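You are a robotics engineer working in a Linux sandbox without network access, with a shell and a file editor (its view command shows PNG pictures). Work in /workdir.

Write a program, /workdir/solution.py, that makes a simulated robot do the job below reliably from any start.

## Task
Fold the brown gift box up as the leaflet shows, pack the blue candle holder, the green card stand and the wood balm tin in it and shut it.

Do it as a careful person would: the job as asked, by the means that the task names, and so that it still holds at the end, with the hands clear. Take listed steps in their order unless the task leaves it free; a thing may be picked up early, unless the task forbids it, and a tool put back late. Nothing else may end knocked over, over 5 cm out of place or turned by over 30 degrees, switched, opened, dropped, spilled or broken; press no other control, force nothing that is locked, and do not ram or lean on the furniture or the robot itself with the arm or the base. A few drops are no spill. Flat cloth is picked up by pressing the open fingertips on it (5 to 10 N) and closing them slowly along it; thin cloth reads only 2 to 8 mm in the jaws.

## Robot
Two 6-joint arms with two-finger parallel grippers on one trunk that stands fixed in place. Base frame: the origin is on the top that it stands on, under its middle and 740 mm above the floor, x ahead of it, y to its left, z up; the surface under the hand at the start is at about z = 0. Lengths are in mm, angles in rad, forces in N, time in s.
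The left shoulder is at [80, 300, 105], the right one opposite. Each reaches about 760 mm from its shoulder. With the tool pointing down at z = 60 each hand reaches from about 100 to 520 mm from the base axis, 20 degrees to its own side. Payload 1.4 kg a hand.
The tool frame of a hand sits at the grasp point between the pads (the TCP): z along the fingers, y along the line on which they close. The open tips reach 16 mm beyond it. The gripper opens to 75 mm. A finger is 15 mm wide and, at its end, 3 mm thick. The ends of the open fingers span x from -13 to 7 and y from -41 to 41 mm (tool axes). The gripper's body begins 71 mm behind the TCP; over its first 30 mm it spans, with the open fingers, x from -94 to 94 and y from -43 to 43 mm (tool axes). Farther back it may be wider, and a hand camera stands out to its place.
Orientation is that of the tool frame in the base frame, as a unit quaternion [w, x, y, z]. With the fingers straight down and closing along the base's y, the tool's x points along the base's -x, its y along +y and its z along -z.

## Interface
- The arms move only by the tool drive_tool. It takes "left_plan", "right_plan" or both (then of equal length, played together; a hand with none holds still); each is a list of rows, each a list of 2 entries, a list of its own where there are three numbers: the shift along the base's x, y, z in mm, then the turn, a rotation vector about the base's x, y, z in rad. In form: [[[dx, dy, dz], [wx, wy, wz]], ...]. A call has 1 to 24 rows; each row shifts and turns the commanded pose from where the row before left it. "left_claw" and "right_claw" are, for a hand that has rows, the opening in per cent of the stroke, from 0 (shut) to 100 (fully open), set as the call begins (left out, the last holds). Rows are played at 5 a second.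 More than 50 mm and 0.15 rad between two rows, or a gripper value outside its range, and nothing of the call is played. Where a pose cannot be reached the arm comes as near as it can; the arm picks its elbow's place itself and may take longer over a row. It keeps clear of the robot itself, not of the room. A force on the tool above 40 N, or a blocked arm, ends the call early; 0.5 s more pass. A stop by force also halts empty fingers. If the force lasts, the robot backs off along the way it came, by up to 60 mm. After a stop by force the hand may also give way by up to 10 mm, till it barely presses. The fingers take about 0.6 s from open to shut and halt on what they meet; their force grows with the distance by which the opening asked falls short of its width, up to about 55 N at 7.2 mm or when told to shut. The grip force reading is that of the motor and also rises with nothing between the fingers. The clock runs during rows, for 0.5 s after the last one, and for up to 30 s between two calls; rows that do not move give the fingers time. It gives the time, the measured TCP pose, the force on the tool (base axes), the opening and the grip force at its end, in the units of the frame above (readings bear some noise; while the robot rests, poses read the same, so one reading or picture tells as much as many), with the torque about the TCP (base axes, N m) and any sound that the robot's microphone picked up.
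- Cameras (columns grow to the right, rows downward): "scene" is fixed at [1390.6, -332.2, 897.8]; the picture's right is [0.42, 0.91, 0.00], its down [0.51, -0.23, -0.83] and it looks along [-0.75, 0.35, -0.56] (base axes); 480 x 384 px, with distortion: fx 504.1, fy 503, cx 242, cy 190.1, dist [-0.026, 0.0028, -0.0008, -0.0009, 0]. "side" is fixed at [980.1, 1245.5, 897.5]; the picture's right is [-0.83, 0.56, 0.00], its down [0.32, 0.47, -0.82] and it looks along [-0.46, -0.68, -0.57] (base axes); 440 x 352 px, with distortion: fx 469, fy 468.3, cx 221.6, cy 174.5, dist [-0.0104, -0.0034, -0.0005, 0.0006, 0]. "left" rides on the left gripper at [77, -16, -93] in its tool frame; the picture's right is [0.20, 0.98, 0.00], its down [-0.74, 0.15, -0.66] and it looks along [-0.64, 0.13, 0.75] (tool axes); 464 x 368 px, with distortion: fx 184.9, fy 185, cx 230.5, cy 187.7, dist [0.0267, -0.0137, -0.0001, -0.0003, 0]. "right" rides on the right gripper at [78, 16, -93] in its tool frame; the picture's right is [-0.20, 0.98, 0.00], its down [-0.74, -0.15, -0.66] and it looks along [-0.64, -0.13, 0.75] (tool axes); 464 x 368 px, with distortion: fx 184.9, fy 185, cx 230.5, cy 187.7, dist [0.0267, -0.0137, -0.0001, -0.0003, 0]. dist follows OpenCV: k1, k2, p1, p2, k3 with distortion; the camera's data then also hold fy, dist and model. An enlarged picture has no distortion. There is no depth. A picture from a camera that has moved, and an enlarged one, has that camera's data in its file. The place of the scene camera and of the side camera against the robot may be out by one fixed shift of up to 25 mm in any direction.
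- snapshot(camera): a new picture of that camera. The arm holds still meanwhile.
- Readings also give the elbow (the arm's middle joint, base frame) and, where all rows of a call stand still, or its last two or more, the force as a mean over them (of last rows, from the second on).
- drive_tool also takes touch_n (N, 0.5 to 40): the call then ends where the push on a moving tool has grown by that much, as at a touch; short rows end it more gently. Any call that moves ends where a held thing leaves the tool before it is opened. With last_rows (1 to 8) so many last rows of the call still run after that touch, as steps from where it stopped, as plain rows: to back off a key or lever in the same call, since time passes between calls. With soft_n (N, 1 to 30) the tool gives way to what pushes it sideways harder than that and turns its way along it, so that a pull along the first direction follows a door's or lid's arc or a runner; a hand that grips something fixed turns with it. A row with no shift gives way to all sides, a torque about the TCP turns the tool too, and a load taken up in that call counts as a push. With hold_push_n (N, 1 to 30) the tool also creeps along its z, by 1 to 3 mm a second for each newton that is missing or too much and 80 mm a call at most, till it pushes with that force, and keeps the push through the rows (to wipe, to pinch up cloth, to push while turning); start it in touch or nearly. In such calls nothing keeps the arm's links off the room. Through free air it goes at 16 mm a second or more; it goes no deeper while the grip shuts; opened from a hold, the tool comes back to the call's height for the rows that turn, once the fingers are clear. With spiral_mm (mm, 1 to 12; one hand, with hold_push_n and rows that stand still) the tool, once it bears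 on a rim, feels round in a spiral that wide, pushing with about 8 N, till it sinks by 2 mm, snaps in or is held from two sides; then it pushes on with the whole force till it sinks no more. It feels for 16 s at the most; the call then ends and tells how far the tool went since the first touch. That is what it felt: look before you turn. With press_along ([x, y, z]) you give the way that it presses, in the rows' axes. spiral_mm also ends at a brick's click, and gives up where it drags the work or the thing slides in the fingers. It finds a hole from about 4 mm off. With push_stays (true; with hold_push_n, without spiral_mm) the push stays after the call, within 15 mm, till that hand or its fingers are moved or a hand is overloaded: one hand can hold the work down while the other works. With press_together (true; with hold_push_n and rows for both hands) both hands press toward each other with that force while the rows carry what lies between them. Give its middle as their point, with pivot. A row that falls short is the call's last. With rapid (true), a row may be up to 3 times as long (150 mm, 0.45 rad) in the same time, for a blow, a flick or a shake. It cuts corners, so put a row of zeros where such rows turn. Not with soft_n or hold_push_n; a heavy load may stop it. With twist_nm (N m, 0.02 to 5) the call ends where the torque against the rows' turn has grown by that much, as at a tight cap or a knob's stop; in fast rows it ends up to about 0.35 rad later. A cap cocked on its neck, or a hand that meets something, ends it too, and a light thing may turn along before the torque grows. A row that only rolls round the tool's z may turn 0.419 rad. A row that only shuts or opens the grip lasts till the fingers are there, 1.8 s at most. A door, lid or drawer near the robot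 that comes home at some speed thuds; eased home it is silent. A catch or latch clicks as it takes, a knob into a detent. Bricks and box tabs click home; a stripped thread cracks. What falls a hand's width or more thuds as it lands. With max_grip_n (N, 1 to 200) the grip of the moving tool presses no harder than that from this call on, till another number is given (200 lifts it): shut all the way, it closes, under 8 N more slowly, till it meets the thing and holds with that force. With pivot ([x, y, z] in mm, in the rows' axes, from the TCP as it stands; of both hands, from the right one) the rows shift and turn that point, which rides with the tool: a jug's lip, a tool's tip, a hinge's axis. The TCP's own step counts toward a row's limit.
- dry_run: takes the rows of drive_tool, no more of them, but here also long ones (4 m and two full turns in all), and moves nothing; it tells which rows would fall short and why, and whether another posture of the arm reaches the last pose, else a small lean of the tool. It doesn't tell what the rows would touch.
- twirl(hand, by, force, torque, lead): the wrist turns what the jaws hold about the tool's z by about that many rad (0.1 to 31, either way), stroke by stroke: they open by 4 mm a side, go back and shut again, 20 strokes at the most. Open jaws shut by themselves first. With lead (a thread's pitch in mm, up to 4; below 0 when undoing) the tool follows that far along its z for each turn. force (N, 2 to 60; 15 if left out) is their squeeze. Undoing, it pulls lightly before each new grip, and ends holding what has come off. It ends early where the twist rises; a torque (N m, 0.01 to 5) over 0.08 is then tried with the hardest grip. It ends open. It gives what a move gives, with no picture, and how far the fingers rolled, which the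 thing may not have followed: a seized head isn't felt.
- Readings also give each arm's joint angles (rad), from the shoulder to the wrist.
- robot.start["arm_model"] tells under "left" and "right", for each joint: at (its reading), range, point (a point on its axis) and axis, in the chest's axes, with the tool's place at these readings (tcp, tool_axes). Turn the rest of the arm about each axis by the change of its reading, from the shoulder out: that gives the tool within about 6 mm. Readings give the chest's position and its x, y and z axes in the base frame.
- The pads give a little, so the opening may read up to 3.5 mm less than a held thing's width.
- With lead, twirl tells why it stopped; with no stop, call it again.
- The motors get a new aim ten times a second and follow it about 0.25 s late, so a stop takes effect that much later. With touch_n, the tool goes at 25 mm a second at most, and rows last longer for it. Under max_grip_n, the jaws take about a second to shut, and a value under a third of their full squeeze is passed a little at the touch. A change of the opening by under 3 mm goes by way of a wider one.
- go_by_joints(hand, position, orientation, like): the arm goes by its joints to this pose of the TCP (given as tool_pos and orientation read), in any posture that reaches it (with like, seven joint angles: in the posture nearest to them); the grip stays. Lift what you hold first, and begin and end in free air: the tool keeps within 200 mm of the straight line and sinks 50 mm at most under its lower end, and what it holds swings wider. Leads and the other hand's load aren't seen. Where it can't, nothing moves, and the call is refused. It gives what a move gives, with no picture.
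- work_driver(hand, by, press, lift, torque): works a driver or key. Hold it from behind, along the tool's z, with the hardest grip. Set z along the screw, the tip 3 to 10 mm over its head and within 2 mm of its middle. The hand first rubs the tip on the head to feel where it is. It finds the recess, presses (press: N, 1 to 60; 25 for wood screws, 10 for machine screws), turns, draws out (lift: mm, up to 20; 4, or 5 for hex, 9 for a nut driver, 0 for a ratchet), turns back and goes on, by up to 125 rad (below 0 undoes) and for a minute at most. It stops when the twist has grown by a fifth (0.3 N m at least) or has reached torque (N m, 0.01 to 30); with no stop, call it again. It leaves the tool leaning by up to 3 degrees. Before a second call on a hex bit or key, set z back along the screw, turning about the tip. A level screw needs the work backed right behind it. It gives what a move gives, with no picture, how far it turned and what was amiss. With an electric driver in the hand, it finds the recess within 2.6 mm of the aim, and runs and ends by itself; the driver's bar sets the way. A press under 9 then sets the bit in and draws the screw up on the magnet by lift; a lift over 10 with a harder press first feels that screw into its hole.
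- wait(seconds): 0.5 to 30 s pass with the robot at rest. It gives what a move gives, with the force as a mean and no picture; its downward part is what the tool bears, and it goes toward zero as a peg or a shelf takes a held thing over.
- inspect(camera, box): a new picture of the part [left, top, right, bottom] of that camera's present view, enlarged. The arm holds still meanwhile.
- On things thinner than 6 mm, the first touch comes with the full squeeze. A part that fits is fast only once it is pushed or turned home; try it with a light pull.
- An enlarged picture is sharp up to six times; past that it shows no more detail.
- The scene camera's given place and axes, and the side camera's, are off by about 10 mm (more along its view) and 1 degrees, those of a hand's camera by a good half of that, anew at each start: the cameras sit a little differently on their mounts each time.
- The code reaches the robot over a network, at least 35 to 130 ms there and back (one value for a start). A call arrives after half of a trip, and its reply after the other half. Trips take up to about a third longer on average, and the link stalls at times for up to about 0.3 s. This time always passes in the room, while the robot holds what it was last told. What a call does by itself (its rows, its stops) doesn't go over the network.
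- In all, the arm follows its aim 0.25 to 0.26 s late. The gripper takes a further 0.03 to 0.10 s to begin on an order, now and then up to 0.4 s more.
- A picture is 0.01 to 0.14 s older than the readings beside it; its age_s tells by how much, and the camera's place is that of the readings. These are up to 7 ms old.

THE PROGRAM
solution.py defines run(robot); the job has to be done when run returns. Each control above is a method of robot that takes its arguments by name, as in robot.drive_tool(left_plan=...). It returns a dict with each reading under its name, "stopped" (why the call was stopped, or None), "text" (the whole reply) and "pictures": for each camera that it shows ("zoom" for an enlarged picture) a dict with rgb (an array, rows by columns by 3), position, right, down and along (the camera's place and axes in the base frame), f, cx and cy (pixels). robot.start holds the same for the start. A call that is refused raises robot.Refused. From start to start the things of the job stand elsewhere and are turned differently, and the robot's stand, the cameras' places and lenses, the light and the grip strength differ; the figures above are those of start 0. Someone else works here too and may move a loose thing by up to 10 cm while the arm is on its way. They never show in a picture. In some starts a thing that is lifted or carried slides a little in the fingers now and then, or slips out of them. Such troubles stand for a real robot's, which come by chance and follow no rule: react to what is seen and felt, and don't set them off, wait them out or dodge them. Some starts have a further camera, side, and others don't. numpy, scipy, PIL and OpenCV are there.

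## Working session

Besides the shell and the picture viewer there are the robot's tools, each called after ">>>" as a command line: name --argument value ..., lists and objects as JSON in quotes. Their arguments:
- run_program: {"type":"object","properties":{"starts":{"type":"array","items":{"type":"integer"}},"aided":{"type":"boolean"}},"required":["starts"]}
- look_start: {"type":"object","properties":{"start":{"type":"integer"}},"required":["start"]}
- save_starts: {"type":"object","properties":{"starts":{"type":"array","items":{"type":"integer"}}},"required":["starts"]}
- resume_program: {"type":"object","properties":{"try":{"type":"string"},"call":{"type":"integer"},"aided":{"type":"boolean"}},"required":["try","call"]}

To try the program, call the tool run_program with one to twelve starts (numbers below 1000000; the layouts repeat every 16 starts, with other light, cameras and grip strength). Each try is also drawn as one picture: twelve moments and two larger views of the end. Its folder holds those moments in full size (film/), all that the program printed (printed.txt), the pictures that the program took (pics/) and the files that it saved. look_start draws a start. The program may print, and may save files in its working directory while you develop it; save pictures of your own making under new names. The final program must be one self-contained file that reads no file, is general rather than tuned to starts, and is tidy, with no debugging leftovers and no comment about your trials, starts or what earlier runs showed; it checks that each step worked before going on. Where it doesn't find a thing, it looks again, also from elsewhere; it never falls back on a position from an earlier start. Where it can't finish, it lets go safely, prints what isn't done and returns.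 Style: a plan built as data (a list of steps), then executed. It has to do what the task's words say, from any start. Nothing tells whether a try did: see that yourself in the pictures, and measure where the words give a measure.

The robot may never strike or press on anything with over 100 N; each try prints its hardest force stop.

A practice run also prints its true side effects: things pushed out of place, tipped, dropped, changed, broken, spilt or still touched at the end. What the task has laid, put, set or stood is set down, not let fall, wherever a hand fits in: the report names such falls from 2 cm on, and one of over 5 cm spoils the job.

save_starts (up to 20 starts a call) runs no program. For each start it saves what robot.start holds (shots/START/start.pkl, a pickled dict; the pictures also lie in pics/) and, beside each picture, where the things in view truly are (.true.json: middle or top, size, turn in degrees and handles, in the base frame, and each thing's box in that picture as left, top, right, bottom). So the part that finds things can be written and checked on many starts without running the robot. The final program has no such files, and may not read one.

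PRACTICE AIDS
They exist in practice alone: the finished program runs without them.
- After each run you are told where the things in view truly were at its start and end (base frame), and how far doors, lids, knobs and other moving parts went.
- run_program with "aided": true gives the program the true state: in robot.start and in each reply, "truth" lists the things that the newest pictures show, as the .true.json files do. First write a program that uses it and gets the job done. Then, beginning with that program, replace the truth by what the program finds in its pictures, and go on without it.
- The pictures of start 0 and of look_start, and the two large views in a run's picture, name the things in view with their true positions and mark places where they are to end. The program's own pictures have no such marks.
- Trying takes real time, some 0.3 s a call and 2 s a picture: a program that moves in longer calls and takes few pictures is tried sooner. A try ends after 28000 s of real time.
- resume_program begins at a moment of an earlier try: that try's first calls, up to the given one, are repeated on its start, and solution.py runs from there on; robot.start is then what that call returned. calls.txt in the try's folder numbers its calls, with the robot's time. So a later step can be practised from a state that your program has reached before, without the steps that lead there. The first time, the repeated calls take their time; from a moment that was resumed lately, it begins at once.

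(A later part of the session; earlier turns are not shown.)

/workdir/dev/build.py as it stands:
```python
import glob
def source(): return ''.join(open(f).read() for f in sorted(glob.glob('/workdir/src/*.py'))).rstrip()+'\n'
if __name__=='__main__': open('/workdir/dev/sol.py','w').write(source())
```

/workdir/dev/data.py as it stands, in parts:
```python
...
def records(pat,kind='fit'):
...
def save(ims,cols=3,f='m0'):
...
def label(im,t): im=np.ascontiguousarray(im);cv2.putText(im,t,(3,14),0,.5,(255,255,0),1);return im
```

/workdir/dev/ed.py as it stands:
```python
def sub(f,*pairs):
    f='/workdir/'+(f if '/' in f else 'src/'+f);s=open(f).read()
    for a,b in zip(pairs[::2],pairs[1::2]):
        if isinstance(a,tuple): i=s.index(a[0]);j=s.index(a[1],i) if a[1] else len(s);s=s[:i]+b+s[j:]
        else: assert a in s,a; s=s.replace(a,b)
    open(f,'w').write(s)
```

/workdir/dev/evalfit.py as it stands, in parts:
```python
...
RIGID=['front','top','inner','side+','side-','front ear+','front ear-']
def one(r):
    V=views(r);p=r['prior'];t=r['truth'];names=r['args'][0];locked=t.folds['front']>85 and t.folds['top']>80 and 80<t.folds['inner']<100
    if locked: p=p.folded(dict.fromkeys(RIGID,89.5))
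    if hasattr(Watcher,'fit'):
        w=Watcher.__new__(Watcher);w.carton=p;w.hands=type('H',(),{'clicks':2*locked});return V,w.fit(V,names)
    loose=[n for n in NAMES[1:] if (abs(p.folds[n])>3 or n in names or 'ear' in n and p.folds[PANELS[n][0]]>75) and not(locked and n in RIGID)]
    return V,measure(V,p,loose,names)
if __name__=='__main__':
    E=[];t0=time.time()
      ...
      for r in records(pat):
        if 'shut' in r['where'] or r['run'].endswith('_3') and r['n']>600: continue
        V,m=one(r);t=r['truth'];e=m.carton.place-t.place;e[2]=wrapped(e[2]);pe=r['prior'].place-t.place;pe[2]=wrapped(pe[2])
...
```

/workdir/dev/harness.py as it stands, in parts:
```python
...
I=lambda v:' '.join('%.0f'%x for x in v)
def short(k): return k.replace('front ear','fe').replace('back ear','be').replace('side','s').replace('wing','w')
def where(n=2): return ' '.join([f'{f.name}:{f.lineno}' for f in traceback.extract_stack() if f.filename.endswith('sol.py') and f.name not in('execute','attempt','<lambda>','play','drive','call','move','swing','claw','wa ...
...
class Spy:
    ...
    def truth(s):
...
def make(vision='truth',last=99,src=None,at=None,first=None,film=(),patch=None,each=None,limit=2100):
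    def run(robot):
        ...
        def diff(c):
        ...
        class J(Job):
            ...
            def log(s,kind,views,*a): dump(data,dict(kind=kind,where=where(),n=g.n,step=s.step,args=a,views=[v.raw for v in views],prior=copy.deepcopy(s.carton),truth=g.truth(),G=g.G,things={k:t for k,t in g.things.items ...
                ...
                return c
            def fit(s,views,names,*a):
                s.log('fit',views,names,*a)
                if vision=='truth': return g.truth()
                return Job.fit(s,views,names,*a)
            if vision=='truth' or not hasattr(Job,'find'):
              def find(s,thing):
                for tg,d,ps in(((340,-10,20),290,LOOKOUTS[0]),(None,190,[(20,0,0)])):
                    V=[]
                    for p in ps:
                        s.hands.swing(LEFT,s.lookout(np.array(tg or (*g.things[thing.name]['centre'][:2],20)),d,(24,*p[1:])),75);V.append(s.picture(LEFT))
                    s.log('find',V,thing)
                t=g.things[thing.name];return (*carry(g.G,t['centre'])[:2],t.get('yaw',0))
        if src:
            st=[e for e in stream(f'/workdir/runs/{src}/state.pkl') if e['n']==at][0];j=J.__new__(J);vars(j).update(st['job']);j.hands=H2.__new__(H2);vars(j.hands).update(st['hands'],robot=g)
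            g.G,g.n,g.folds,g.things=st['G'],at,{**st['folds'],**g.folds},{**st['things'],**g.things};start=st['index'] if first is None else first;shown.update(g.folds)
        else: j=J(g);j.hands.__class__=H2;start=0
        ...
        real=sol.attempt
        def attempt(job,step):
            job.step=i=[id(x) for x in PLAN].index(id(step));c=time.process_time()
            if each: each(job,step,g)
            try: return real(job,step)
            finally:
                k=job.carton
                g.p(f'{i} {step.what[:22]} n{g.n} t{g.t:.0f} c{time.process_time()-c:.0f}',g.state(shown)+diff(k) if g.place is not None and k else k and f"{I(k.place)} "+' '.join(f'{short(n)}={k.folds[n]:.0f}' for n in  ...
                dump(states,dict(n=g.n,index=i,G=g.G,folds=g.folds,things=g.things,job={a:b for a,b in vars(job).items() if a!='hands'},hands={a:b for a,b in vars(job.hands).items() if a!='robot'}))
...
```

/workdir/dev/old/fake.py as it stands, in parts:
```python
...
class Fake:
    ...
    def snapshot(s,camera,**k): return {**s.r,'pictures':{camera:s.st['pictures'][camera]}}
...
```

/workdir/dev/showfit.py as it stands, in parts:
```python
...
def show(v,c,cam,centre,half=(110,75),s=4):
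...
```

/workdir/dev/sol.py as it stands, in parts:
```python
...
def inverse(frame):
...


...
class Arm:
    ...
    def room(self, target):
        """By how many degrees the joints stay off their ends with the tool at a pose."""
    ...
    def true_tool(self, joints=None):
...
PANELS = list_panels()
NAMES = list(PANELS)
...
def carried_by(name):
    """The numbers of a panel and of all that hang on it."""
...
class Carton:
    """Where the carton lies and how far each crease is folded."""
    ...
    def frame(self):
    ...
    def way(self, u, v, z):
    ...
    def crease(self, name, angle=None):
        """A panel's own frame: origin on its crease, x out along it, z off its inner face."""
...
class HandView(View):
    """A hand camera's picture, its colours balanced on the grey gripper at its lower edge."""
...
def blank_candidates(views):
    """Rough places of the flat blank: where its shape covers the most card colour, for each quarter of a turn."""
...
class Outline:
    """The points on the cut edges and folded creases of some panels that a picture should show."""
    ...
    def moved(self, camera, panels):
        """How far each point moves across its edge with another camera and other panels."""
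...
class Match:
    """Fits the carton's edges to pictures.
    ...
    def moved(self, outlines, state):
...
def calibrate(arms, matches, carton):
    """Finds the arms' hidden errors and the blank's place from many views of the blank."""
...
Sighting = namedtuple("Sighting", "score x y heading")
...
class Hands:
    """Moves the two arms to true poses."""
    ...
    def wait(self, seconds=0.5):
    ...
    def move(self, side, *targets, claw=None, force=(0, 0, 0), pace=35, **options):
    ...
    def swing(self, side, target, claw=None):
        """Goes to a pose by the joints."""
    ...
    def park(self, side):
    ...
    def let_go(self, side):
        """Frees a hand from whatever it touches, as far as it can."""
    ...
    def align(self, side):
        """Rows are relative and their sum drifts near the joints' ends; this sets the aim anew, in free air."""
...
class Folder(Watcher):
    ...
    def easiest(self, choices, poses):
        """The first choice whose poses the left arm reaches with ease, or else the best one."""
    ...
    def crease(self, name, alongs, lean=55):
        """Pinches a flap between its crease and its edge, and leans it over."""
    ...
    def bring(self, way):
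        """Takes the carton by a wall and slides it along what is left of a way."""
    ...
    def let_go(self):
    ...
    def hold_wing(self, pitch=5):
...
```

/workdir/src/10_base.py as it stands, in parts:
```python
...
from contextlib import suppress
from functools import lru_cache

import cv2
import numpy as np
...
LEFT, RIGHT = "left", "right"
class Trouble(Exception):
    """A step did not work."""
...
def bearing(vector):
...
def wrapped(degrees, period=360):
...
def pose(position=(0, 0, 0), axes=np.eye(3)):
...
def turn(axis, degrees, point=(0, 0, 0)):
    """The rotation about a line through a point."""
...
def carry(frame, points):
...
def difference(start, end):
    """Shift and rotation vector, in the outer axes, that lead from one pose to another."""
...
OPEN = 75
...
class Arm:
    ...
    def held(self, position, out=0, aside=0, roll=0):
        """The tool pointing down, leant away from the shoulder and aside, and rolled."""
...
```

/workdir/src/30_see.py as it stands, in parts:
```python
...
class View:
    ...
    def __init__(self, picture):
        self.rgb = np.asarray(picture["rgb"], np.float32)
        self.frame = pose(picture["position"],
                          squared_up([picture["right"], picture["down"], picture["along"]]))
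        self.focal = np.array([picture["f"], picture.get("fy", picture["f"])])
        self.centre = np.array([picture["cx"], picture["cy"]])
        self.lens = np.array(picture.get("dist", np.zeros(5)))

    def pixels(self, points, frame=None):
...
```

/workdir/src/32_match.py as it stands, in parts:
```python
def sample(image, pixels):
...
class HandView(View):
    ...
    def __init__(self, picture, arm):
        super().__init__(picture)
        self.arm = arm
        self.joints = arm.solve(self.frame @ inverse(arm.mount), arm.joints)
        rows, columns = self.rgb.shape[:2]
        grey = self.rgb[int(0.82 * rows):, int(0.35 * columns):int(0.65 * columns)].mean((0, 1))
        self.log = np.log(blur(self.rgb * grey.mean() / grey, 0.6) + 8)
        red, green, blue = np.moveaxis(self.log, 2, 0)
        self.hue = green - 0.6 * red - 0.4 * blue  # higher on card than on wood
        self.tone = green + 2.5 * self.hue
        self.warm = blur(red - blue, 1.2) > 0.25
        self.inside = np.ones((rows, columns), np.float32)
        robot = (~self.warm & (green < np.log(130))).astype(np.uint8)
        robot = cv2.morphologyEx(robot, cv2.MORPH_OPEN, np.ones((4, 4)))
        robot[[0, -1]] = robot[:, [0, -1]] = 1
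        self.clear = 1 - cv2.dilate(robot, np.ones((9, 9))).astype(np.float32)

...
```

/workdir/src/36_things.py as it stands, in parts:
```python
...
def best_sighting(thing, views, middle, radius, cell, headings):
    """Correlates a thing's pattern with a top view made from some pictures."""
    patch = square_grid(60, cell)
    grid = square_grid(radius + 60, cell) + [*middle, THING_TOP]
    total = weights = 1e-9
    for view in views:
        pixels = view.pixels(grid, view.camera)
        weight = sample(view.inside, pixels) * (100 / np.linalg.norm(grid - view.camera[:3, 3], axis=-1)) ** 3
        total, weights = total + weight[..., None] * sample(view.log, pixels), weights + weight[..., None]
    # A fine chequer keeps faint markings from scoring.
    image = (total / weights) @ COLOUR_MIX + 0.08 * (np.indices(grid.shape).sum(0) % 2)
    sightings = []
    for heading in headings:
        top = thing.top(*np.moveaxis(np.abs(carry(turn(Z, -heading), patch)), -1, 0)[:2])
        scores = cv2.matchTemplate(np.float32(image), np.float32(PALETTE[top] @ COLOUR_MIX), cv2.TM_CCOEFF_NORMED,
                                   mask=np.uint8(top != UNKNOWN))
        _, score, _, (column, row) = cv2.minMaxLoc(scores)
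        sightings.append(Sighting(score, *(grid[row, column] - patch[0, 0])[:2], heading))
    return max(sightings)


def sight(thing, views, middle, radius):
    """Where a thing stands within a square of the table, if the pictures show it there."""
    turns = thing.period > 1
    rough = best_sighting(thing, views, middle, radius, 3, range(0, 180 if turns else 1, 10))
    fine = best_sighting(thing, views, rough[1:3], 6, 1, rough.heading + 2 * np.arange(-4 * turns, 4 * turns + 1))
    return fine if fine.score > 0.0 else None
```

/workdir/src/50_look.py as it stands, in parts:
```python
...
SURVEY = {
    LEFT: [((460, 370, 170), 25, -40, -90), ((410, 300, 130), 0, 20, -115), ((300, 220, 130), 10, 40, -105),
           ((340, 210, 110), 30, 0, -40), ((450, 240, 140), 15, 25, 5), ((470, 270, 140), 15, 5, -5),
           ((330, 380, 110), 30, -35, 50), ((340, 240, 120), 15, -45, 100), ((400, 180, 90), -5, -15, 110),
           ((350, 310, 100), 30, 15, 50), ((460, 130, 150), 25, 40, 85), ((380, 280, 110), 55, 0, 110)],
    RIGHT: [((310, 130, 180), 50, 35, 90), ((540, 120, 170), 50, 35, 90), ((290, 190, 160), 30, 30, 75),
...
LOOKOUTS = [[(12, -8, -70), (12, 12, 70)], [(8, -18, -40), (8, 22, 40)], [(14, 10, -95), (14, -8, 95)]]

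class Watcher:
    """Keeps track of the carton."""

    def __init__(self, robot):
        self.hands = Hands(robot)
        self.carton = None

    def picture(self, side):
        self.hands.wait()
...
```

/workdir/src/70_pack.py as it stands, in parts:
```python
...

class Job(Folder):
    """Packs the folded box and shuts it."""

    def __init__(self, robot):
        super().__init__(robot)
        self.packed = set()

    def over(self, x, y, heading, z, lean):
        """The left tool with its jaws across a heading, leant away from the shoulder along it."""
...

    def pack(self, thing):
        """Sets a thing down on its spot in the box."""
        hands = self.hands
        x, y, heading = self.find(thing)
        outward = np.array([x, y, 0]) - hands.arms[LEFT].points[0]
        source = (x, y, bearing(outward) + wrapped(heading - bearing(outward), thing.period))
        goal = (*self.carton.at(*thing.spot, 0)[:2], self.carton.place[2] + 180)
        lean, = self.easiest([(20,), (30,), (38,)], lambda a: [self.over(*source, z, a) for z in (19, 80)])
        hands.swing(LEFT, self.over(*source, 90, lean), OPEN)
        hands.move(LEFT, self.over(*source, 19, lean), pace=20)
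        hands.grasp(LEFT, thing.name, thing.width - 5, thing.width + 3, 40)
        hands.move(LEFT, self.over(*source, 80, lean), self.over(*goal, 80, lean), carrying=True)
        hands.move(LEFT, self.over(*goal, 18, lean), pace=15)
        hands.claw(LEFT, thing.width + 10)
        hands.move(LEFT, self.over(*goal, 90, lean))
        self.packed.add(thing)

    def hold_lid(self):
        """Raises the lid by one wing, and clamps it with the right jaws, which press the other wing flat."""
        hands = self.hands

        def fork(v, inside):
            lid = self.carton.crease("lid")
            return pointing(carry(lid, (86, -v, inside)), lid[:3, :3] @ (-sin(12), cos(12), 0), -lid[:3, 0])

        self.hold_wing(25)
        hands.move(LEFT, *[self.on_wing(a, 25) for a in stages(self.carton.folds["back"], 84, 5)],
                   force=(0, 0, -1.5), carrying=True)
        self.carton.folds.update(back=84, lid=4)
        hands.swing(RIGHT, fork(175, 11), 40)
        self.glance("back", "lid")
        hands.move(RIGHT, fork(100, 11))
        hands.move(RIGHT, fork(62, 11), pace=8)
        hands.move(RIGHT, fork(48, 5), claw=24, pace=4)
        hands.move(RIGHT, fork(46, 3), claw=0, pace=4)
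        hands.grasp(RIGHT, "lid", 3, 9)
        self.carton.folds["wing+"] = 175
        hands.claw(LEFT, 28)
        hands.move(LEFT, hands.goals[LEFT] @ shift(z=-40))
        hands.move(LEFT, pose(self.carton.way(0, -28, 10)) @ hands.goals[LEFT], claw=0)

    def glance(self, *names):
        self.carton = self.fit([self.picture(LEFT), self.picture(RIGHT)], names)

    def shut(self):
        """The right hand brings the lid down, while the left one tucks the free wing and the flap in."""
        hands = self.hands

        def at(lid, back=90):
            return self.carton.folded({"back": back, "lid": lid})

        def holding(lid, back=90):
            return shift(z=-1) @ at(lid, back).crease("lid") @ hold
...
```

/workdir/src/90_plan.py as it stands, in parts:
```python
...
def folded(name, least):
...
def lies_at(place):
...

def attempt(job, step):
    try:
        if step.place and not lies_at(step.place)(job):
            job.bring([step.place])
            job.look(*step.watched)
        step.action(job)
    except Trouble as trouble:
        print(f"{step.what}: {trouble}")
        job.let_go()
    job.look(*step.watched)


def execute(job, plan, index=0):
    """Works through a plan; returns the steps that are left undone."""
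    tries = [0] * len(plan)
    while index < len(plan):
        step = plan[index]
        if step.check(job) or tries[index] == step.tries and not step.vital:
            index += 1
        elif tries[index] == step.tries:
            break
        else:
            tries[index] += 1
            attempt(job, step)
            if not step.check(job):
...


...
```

```bash
cd /workdir; cat > src/34_measure.py <<'E'
def locate(views, guess, offset=(0, 0, 0)):
    return Match(views, Carton(guess.place + offset, guess.folds), place=(14, 5), reaches=(36, 14, 4, 2.5))


def measure(views, guess, loose, watched):
    """The carton near a guess: its loose folds may have changed a little, the watched ones in any way."""
    match = locate(views, guess)
    if match.share < 0.4:
        offsets = product(*[(-90, -45, 0, 45, 90)] * 2, (-18, 0, 18))
        match = max((locate(views, guess, offset) for offset in offsets), key=lambda match: match.count)
    carton = match.carton

    def scan(name, steps, numbers, stiffness):
        def evidence(angle):
            return sum(Outline(view, camera, carton.folded({name: angle}), numbers).evidence()
                       for view, camera in zip(views, match.cameras)) - stiffness * abs(angle - guess.folds[name])

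        angles = carton.folds[name] + 3.5 * np.arange(-steps, steps + 1)
        carton.folds[name] = max([carton.folds[name], *angles[(angles > -15) & (angles < 115)]], key=evidence)

    for name in loose:
        scan(name, *((35, carried_by(name), 0.05) if name in watched else (8, carried_by(name), 0.4)))
    return Match(views, carton, place=(3, 1), folds=loose, reaches=(4, 2.5, 2))


E
python3 - <<'E'
import sys; sys.path.insert(0,'dev')
from ed import sub
sub('10_base.py',"from functools import lru_cache\n","from functools import lru_cache\nfrom itertools import product\n")
sub('36_things.py',"fine.score > 0.0","fine.score > 0.6")
sub('50_look.py',("class Watcher",""),'''LOCKED_FOLDS = ["front", "top", "inner", "side+", "side-", "front ear+", "front ear-"]
GOOD_SHARE = 0.52


class Watcher:
    """Keeps track of the carton."""

    def __init__(self, robot):
        self.hands = Hands(robot)
        self.carton = None
        self.watched = None

    @property
    def locked(self):
        """Whether both tabs have been heard to click home."""
        return self.hands.clicks >= 2

    def picture(self, side):
        self.hands.wait()
        return HandView(self.hands.robot.snapshot(camera=side)["pictures"][side], self.hands.arms[side])

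    def survey(self):
        """Finds the flat blank, and learns from it where the hands truly are."""
        hands, views = self.hands, []
        for side, postures in SURVEY.items():
            for posture in postures:
                hands.swing(side, hands.arms[side].held(*posture), OPEN)
                views.append(self.picture(side))
            hands.park(side)
        blank = self.learn(views)
        again = locate(self.views_of(blank.at(-20, 0, 20), LOOKOUTS[0]), blank)
        if again.share < GOOD_SHARE or np.linalg.norm(again.carton.place - blank.place) > 5:
            raise Trouble("the blank has moved")
        self.carton = blank

    def learn(self, views):
        def matches(blank, views):
            return [Match([view], blank, camera=(14, 0.04)) for view in views]

        blank = max(blank_candidates(views), key=lambda blank: sum(m.count for m in matches(blank, views[:12:2])))
        good = [(view, match) for view, match in zip(views, matches(blank, views)) if match.share > GOOD_SHARE]
        arms = list(self.hands.arms.values())
        if any(sum(view.arm is arm for view, _ in good) < 7 for arm in arms):
            raise Trouble("too few pictures show the blank")
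        return calibrate(arms, good, blank)

    def lookout(self, target, posture):
        """The left tool where its camera sees a point well clear of the fingers."""
        arm = self.hands.arms[LEFT]
        tool = arm.held(target, *posture)
        return pose(target - carry(tool @ arm.mount @ turn(X, 20), 260 * Z)) @ tool

    def views_of(self, target, postures):
        hands, views = self.hands, []
        tools = [self.lookout(np.array(target), posture) for posture in postures]
        for tool in sorted(tools, key=lambda tool: np.linalg.norm(difference(hands.goals[LEFT], tool)[3:])):
            hands.swing(LEFT, tool, OPEN)
            if not views:
                hands.align(LEFT)
            views.append(self.picture(LEFT))
        return views

    def fit(self, views, names):
        guess = self.carton.folded(dict.fromkeys(LOCKED_FOLDS * self.locked, 89.5))
        loose = [name for name in NAMES[1:] if not (self.locked and name in LOCKED_FOLDS) and (
            name in names or abs(guess.folds[name]) > 3 or "ear" in name and guess.folds[PANELS[name][0]] > 75)]
        return measure(views, guess, loose, names)

    def look(self, *names):
        """Measures the carton anew, the named panels above all; in doubt it looks again from elsewhere."""
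        middles = [self.carton.crease(name)[:3, 3] for name in names or ["floor"]]
        target = (self.carton.at(-20, 0, 40) + np.mean(middles, 0)) / 2
        matches = []
        for postures in LOOKOUTS:
            try:
                matches.append(self.fit(self.views_of(target, postures), NAMES if matches else names))
            except Trouble:
                self.hands.let_go(LEFT)
                continue
            if matches[-1].share > GOOD_SHARE:
                break
            target = target + 25 * Z
        best = max(matches, key=lambda match: match.share, default=None)
        if not best or best.share < 0.35:
            raise Trouble("the box is not to be seen")
        self.carton, self.watched = best.carton, list(names)


''')
sub('70_pack.py',("    def pack(self","        hands.move(LEFT, self.over(*source, 19"),'''    def find(self, thing, *expected):
        """Looks for a thing where it is expected, then all over the table."""
        for postures, (x, y) in product(LOOKOUTS[:2], [*expected, *SEARCHED]):
            postures = [(out + 12 * (y < 100), aside, roll) for out, aside, roll in postures]
            seen = sight(thing, self.views_of((x, y, 45), postures), (x, y), 180)
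            if seen:
                return seen
        raise Trouble(f"the {thing.name} is not to be seen")

    def hover(self, thing, seen):
        """Brings the open jaws over a thing, and makes sure from there that it has not been moved."""
        def grip(seen):
            outward = bearing(np.array([seen.x, seen.y, 0]) - self.hands.arms[LEFT].points[0])
            return seen.x, seen.y, outward + wrapped(seen.heading - outward, thing.period)

        for _ in range(4):
            lean, = self.easiest([(20,), (30,), (38,), (45,)],
                                 lambda a: [self.over(*grip(seen), z, a) for z in (19, 80)])
            self.hands.swing(LEFT, self.over(*grip(seen), 95, lean), OPEN)
            again = sight(thing, [self.picture(LEFT)], (seen.x, seen.y), 120) or self.find(thing, (seen.x, seen.y))
            if np.hypot(again.x - seen.x, again.y - seen.y) < 12:
                self.hands.swing(LEFT, self.over(*grip(again), 70, lean), OPEN)
                return grip(again), lean
            seen = again
        raise Trouble(f"the {thing.name} does not stay in its place")

    def pack(self, thing):
        """Sets a thing down on its spot in the box."""
        hands = self.hands
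        source, lean = self.hover(thing, self.find(thing))
        goal = (*self.carton.at(*thing.spot, 0)[:2], self.carton.place[2] + 180)
''',
"        self.packed.add(thing)\n","""        seen = self.find(thing, goal[:2])
        if np.hypot(seen.x - goal[0], seen.y - goal[1]) < 20:
            self.packed.add(thing)
""",
"self.picture(RIGHT)], names)","self.picture(RIGHT)], names).carton",
"class Job","SEARCHED = [(340, -10), (330, 200), (250, -60), (450, 0), (460, 180)]\n\n\nclass Job")
sub('90_plan.py',("def attempt","def execute"),'''def attempt(job, step):
    try:
        if step.place and not lies_at(step.place)(job):
            job.bring([step.place])
            job.look(*step.watched)
        if job.carton and not set(step.watched) <= set(job.watched):
            job.look(*step.watched)
        step.action(job)
    except Trouble as trouble:
        print(f"{step.what}: {trouble}")
        job.let_go()
    if job.carton:
        job.look(*step.watched)


''')
sub('dev/harness.py',("            def fit(s","        if src:"),'''            def fit(s,views,names,*a):
                s.log('fit',views,names,*a)
                if vision=='truth': return type('M',(),dict(carton=g.truth(),share=1))
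                m=Job.fit(s,views,names,*a)
                if m.share<.58 or 'shut' in where() and diff(m.carton): g.p(f'  share {g.n} {m.share:.2f} {m.count}',diff(m.carton))
                return m
        def sight2(thing,views,*a):
            j.log('find',views,thing.name,*a);s=sight(thing,views,*a);t=g.things.get(thing.name)
            if t:
                p=carry(g.G,t['centre'])
                if not s or s.score<.66 or np.hypot(s.x-p[0],s.y-p[1])>6: g.p('  sight',g.n,thing.name,len(views),I(p),s and f'{s.score:.2f} {I([s.x-p[0],s.y-p[1]])}')
            elif not s: g.p('  not seen',g.n,thing.name)
            return s
        sol.sight=sight2
''')
sub('dev/evalfit.py',("def one","if __name__"),'''def one(r):
    V=views(r);t=r['truth'];locked=t.folds['front']>85 and t.folds['top']>80 and 80<t.folds['inner']<100
    w=Watcher.__new__(Watcher);w.carton=r['prior'];w.hands=type('H',(),{'clicks':2*locked});return V,w.fit(V,r['args'][0])
''',"if 'shut' in r['where'] or","if ('shut' in r['where'])!=(len(sys.argv)>2) or")
E
python3 dev/build.py; cd dev; python3 evalfit.py '065*[68]' shut; cat > evallearn.py <<'E'
from data import *
for pat in sys.argv[1].split(','):
  for r in records(pat,'learn'):
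    V=views(r);t=r['truth'];t0=time.time();w=Watcher.__new__(Watcher);w.hands=type('H',(),{'arms':r['arms']})
    c=w.learn(V);t1=time.time();M=[Match([v],c,camera=(3,.01),reaches=(14,4,2.5,2)) for v in V]
    miss=[np.linalg.norm((carry(m.cameras[0],[0,0,200])-carry(v.camera,[0,0,200]))) for v,m in zip(V,M)]
    print(r['run'],f'{t1-t0:.1f}s',c.place-t.place,'share',I(np.percentile([100*m.share for m in M],[0,10,50])),'miss',np.percentile(miss,[50,90,100]),flush=True)
E
python3 evallearn.py '065*,064*[35]'
```

```text
065_6 649 24 [ 25.4 -17.4   2.4] pr 22 -1 1 0.48 40 back:84>107/68 lid:4>72/13 w-:66>65/73
065_6 662 24 [-0.9 -0.7  0.9] pr 3 -9 2 0.70 208 lid:13>106/11 w-:73>85/66
065_8 660 24 [ 54.2 -14.2  16.4] pr 24 2 0 0.17 28 back:84>111/67 lid:4>44/14 w-:66>66/73
8 4.628716200590134
[[ -1.9  -1.8  -1.2  34.   50.1]
 [-17.  -15.2  -1.4  -0.5  -0.4]
 [ -0.2  -0.2   0.8   6.6  14.4]
 [ 21.3  38.8  67.2  71.8  74.9]
 [ -3.3  -2.4  -0.   70.3  90.5]]
065_12 10.7s [-6.1  1.3  0.5] share 79 89 97 miss [1.  1.6 2.2]
065_3 12.5s [-5.2  0.2 -0.1] share 78 84 93 miss [1.2 1.6 2.3]
065_6 10.8s [-8.8  7.2  0.8] share 85 87 95 miss [1.1 1.9 2.2]
065_8 12.6s [-3.7  6.1  0.8] share 74 80 89 miss [1.2 2.1 2.8]
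065_9 9.5s [-4.4  6.2  1. ] share 80 90 95 miss [1.1 1.5 2.4]
064_13 11.1s [-6.8  0.4  0.1] share 75 79 90 miss [1.2 1.5 2.7]
064_3 9.5s [-5.1  0.3 -0.1] share 78 82 93 miss [1.1 1.8 2.1]
064_5 10.4s [-3.2 -0.7 -0.4] share 84 91 96 miss [1.3 1.9 2.3]
```

```bash
cd /workdir/dev; python3 - <<'E'
from showfit import *
ims=[]
for r in records('065*8'):
    if 'shut' in r['where']:
        V=views(r);t=r['truth'];print(r['n'],I(r['prior'].place-t.place),{short(k):(round(r['prior'].folds[k]),round(t.folds[k])) for k in('back','lid','wing+','wing-','flap')})
        ims.append([label(cv2.resize(show(v,[(t,(0,255,0))],v.camera,t.at(0,0,0),(232,184),2),None,fx=.42,fy=.42,interpolation=cv2.INTER_AREA),str(r['n'])) for v in V])
save([i[0] for i in ims]+[i[1] for i in ims],4)
E
```

```text
660 24 2 0 {'back': (84, 67), 'lid': (4, 14), 'w+': (63, 63), 'w-': (66, 73), 'flap': (66, 66)}
673 5 -9 2 {'back': (67, 68), 'lid': (14, 11), 'w+': (175, 172), 'w-': (73, 66), 'flap': (66, 66)}
678 0 -1 0 {'back': (90, 90), 'lid': (28, 27), 'w+': (172, 172), 'w-': (66, 66), 'flap': (66, 66)}
687 0 -1 0 {'back': (90, 90), 'lid': (66, 65), 'w+': (172, 172), 'w-': (88, 87), 'flap': (66, 66)}
```

View /workdir/pics/m0.png

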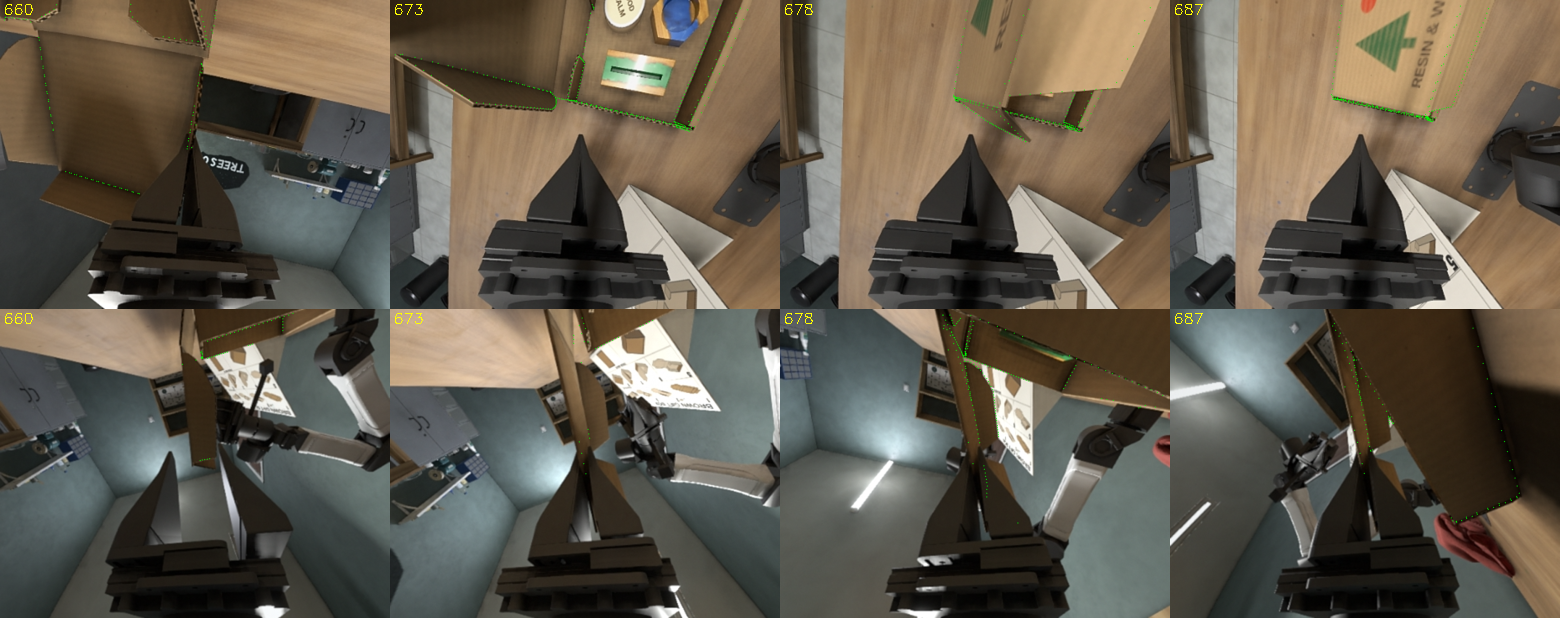

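```bash
cd /workdir; python3 - <<'E'
import sys; sys.path.insert(0,'dev')
from ed import sub
sub('32_match.py',"        robot[[0, -1]] = robot[:, [0, -1]] = 1\n","""        if self.frame[2, 2] > -0.2:  # Seen from the side, what is dark above the fingertips is the room.
            robot[:int(0.4 * rows)] = 0
        robot[[0, -1]] = robot[:, [0, -1]] = 1
""")
E
python3 dev/build.py; cd dev; cat > evalglance.py <<'E'
from showfit import *
rng=np.random.default_rng(1)
for r in records(sys.argv[1]):
    if 'shut' in r['where']:
        V=views(r);t=r['truth'];E=[]
        for k in range(6):
            p=Carton(t.place+rng.normal(0,(5,4,1.5)),t.folds);d=rng.normal(0,5);p.folds['back']+=d;p.folds['lid']+=rng.normal(0,3)-d
            m=Match(V,p,camera=(1.5,.006),place=(8,2),folds=('back','lid','wing+','wing-'),reaches=(24,12,4,2.5,2));c=m.carton
            E.append([*(c.place-t.place),*[c.folds[n]-t.folds[n] for n in('back','lid')],*carry(inverse(t.crease('lid'))@c.crease('lid'),(86,-62,0)),100*m.share,m.count])
        print(r['run'],r['n'],I([v.frame[2,2]*100 for v in V]),np.median(E,0),np.ptp(E,axis=0)[:8])
E
python3 evalglance.py '065*[68]'
```

```text
065_6 649 27 48 [  0.1  -5.4   0.3   0.1   1.7  85.9 -66.8   3.1  63.5 264.5] [0.6 0.9 0.1 1.8 3.2 0.3 0.9 0.4]
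065_6 662 -92 46 [  0.5  -1.6   1.2   0.    1.1  86.3 -61.3   0.   71.3 360.5] [1.5 0.3 0.  1.7 3.1 0.5 0.4 2.2]
065_6 667 -92 45 [ -1.7  -1.5   1.5  -1.    1.5  85.7 -62.3   0.2  63.9 330.5] [1.  0.7 0.3 1.7 2.6 0.4 0.4 0.8]
065_6 676 -92 24 [  1.   -1.8   0.9   1.6  -1.6  85.7 -63.7  -0.1  64.9 234. ] [ 8.4  1.6  0.2 10.5 10.5  1.4  2.   0.5]
065_8 660 25 47 [  1.6  -1.9   0.2   0.2   0.8  86.3 -63.7   0.2  65.8 273. ] [0.7 0.5 0.2 2.7 5.5 0.6 0.8 1.6]
065_8 673 -93 44 [ -0.4  -1.5   0.4  -0.7   1.2  85.9 -62.6   0.2  75.5 363.5] [1.2 0.7 0.4 0.9 1.3 0.2 0.7 1.6]
065_8 678 -93 45 [ -0.9  -1.    0.2   0.7  -2.9  86.5 -62.6   0.6  58.9 313.5] [2.7 3.9 0.6 3.6 5.6 2.7 4.2 6.4]
065_8 687 -93 26 [ -1.   -1.5   0.2  -1.    0.7  86.  -63.3  -0.4  67.3 258. ] [1.5 0.2 0.  2.1 2.2 0.4 0.3 0.1]
```

```bash
cd /workdir; python3 - <<'E'
import sys; sys.path.insert(0,'dev')
from ed import sub
sub('30_see.py','np.asarray(picture["rgb"], np.float32)','np.asarray(picture["rgb"])')
sub('32_match.py',"        self.inside = np.ones((rows, columns), np.float32)\n","")
sub('36_things.py',("        pixels = view.pixels(grid","    # A fine"),'''        colours = sample(view.log, view.pixels(grid, view.camera))
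        weight = (colours > 2) * (100 / np.linalg.norm(grid - view.camera[:3, 3], axis=-1, keepdims=True)) ** 3
        total, weights = total + weight * colours, weights + weight
''')
sub('70_pack.py',"""        self.hold_wing(25)
""","""        self.hold_wing(25)
        hold = inverse(self.carton.crease("lid")) @ hands.arms[LEFT].true_tool()
""","""        self.carton.folds.update(back=84, lid=4)
""","""        # The creases' spring keeps the wall short of the hand's arc, and the box slides on instead.
        self.carton.folds.update(back=67, lid=13)
        self.carton.place[:2] += (hands.arms[LEFT].true_tool() - self.carton.crease("lid") @ hold)[:2, 3]
""",'self.glance("back", "lid")','self.glance()',
("    def glance","    def shut"),'''    def glance(self):
        """Measures the box and its raised lid from where the hands are."""
        match = self.fit_lid([self.picture(LEFT), self.picture(RIGHT)])
        if match.share > 0.4:
            self.carton = match.carton

    def fit_lid(self, views):
        return Match(views, self.carton, (1.5, 0.006), (8, 2), ("back", "lid", "wing+", "wing-"), (24, 12, 4, 2.5, 2))

''')
sub('dev/harness.py',"        def sight2",'''            def fit_lid(s,views):
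                s.log('fit',views,());m=Job.fit_lid(s,views)
                if m.share<.5 or diff(m.carton): g.p(f'  glance {g.n} {m.share:.2f} {m.count}',diff(m.carton))
                return m
        def sight2''',"if m.share<.58 or 'shut' in where() and diff(m.carton)","if m.share<.58")
E
python3 dev/build.py; cat > solution.py <<'E'
import sys; sys.path.insert(0,'/workdir/dev')
from harness import *
run=make(vision='real',limit=2600)
E
cat o f t; sed -n 1,60p dev/fake.py | grep -n "fit\|find\|learn\|picture"; free -m
```

```text
#!/bin/bash
cd /workdir; n=${1:-$(ls -d runs/* | tail -1 | cut -c6-8)}; for d in runs/${n}*; do echo "== $d"; grep -v "^shares\|held thing left.*measured\|  > .*stopped" $d/out.txt | sed -E 's/^([0-9]+) ([a-z]+) .* (n[0-9]+) t[0-9]+ c[0-9] /\1 \2 \3 /; s/stopped in row [0-9]+ //; s/the force on the tool passed its limit at//; s/\(the reading.*//' | cut -c1-170 | awk '{if($2=="crease" && $0!~/ERR/){ if(p!=$1) printf "%s%s crease %s",(p?"\n":""),$1,$3; p=$1; for(i=8;i<=NF;i++) printf " %s",$i} else {if(p) print ""; p=""; print}}'; tail -3 $d/printed.txt; done; true
#!/bin/bash
# ./f RUN_startK a b [pattern]
/workdir/t $1 $2 $3 | sed -E 's/^([0-9]+) [0-9]+ [a-z_]+/\1 /;s/stopped in row/STOP/;s/\((left|right) hand\).*//' | grep -E "${4:-.}"; echo
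#!/bin/bash
# ./t RUN first last [all]
awk -v a=$2 -v b=$3 -v all=$4 '$1>=a && $1<=b && $1!="#" && (all || $0!~/ look:/)' /workdir/runs/$1/trace.txt | sed 's/ [a-z_]*:/ :/2' | cut -c1-160
44:        def picture(s,h): s.hands.wait();R.pics+=1
45:        def learn(s,v): return Carton([*b['centre'][:2],b['yaw']-90])
46:        def fit(s,v,n):
49:        def find(s,t): return (*T[t.name]['centre'][:2],T[t.name].get('yaw',0))
58:    print('\n',n,round(R.r['t']),'s',R.calls,'calls',R.pics,'pictures')
               total        used        free      shared  buff/cache   available
Mem:            3984         339        3327          13         545        3645
Swap:              0           0           0
```

```bash
cd /workdir; sed -n 40,60p dev/fake.py
```

```text
        return s.wait()
def main(n,last=99,quiet=0):
    R=Fake(n);T=truth(n);b=T['brown gift box']
    class J(Job):
        def picture(s,h): s.hands.wait();R.pics+=1
        def learn(s,v): return Carton([*b['centre'][:2],b['yaw']-90])
        def fit(s,v,n):
            if len(v)<2: print(R.step,'only',len(v),'views')
            return s.carton
        def find(s,t): return (*T[t.name]['centre'][:2],T[t.name].get('yaw',0))
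    j=R.job=J(R);j.hands.grasp=lambda h,*a:j.hands.claw(h,0)
    for i,st in enumerate(PLAN[:last]):
        R.step=i;t=R.r['t']
        if 'square' in st.what: j.carton.folds[st.watched[0]]=65
        if 'draw' in st.what and st.check(j): continue
        sol.attempt(j,st)
        if 'crease' in st.what: j.carton.folds[st.watched[0]]=70
        if not quiet: print(f'[{i} {st.what} {R.r["t"]-t:.0f}s]',end=' ' )
    print('\n',n,round(R.r['t']),'s',R.calls,'calls',R.pics,'pictures')
if __name__=='__main__':
    for n in eval('['+sys.argv[1]+']'): main(n,*map(int,sys.argv[2:]))
```

```bash
cd /workdir; python3 - <<'E'
import sys; sys.path.insert(0,'dev')
from ed import sub
sub('dev/fake.py',("        def fit(s,v,n):","    j=R.job"),'''        def fit(s,v,n=0): return M(s.carton)
        fit_lid=fit
    M=lambda c:type('M',(),dict(carton=c,share=1))
    sol.locate=lambda v,c:M(c);sol.sight=lambda t,*a:Sighting(1,*T[t.name]['centre'][:2],T[t.name].get('yaw',0))
''')
E
time python3 dev/fake.py 4,7,11,15 99 1 2>&1 | cut -c1-200 | tail -30
```

```text
11 roll_front:1182 drive_tabs:1199 gap 24 body body
12 lock_front:1185 unpin:1045 park:773 swing:753 gap 11 finger finger
12 lock_front:1188 drive_tabs:1196 pin:1037 swing:753 gap 29 body finger
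12 lock_front:1188 drive_tabs:1196 pin:1038 gap 15 body body
12 lock_front:1188 drive_tabs:1196 pin:1039 gap 15 body body
12 lock_front:1188 drive_tabs:1197 claw:756 gap 16 body body
12 lock_front:1188 drive_tabs:1198 claw:756 gap 16 body body
12 lock_front:1188 drive_tabs:1199 gap 25 body body
13 sweep_ear:1119 swing:753 left room 2 z 90 [ 83.  90. -27.]
17 look:890 views_of:871 swing:753 leaflet 27 stalk
17 look:890 views_of:871 swing:753 leaflet 27 stalk
18 crease:954 swing:753 left room -2 z 83 [ 81.  89. -64.]
19 raise_back:1219 slide:998 left room -7 z 31 [76. 72. -5.]
19 raise_back:1224 near {'side-/stalk': 3}
23 shut:1356 hold_lid:1298 hold_wing:1209 swing:753 left room 2 z 126 [ 83.  73. -12.]
23 shut:1365 tuck:1349 near {'flap/body': -8, 'wing-/column': 3, 'lid/body': 6, 'wing-/body': 2}
23 shut:1367 low 12
23 shut:1370 swing:753 leaflet 23 upper
23 shut:1371 leaflet 16 upper
23 shut:1372 tuck:1349 leaflet 23 upper
23 shut:1373 tuck:1349 leaflet 24 upper
23 shut:1374 leaflet 14 upper
23 shut:1379 low 9
23 shut:1381 low 12
23 shut:1381 low 9
23 shut:1381 right room 3 z 63 [-86.  58. -80.]
23 shut:1382 low 11
23 shut:1382 right room 1 z 72 [-88.  55. -81.]

 15 933 s 580 calls 131 pictures
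real	1m30.251s
user	1m25.483s
sys	0m4.701s
```

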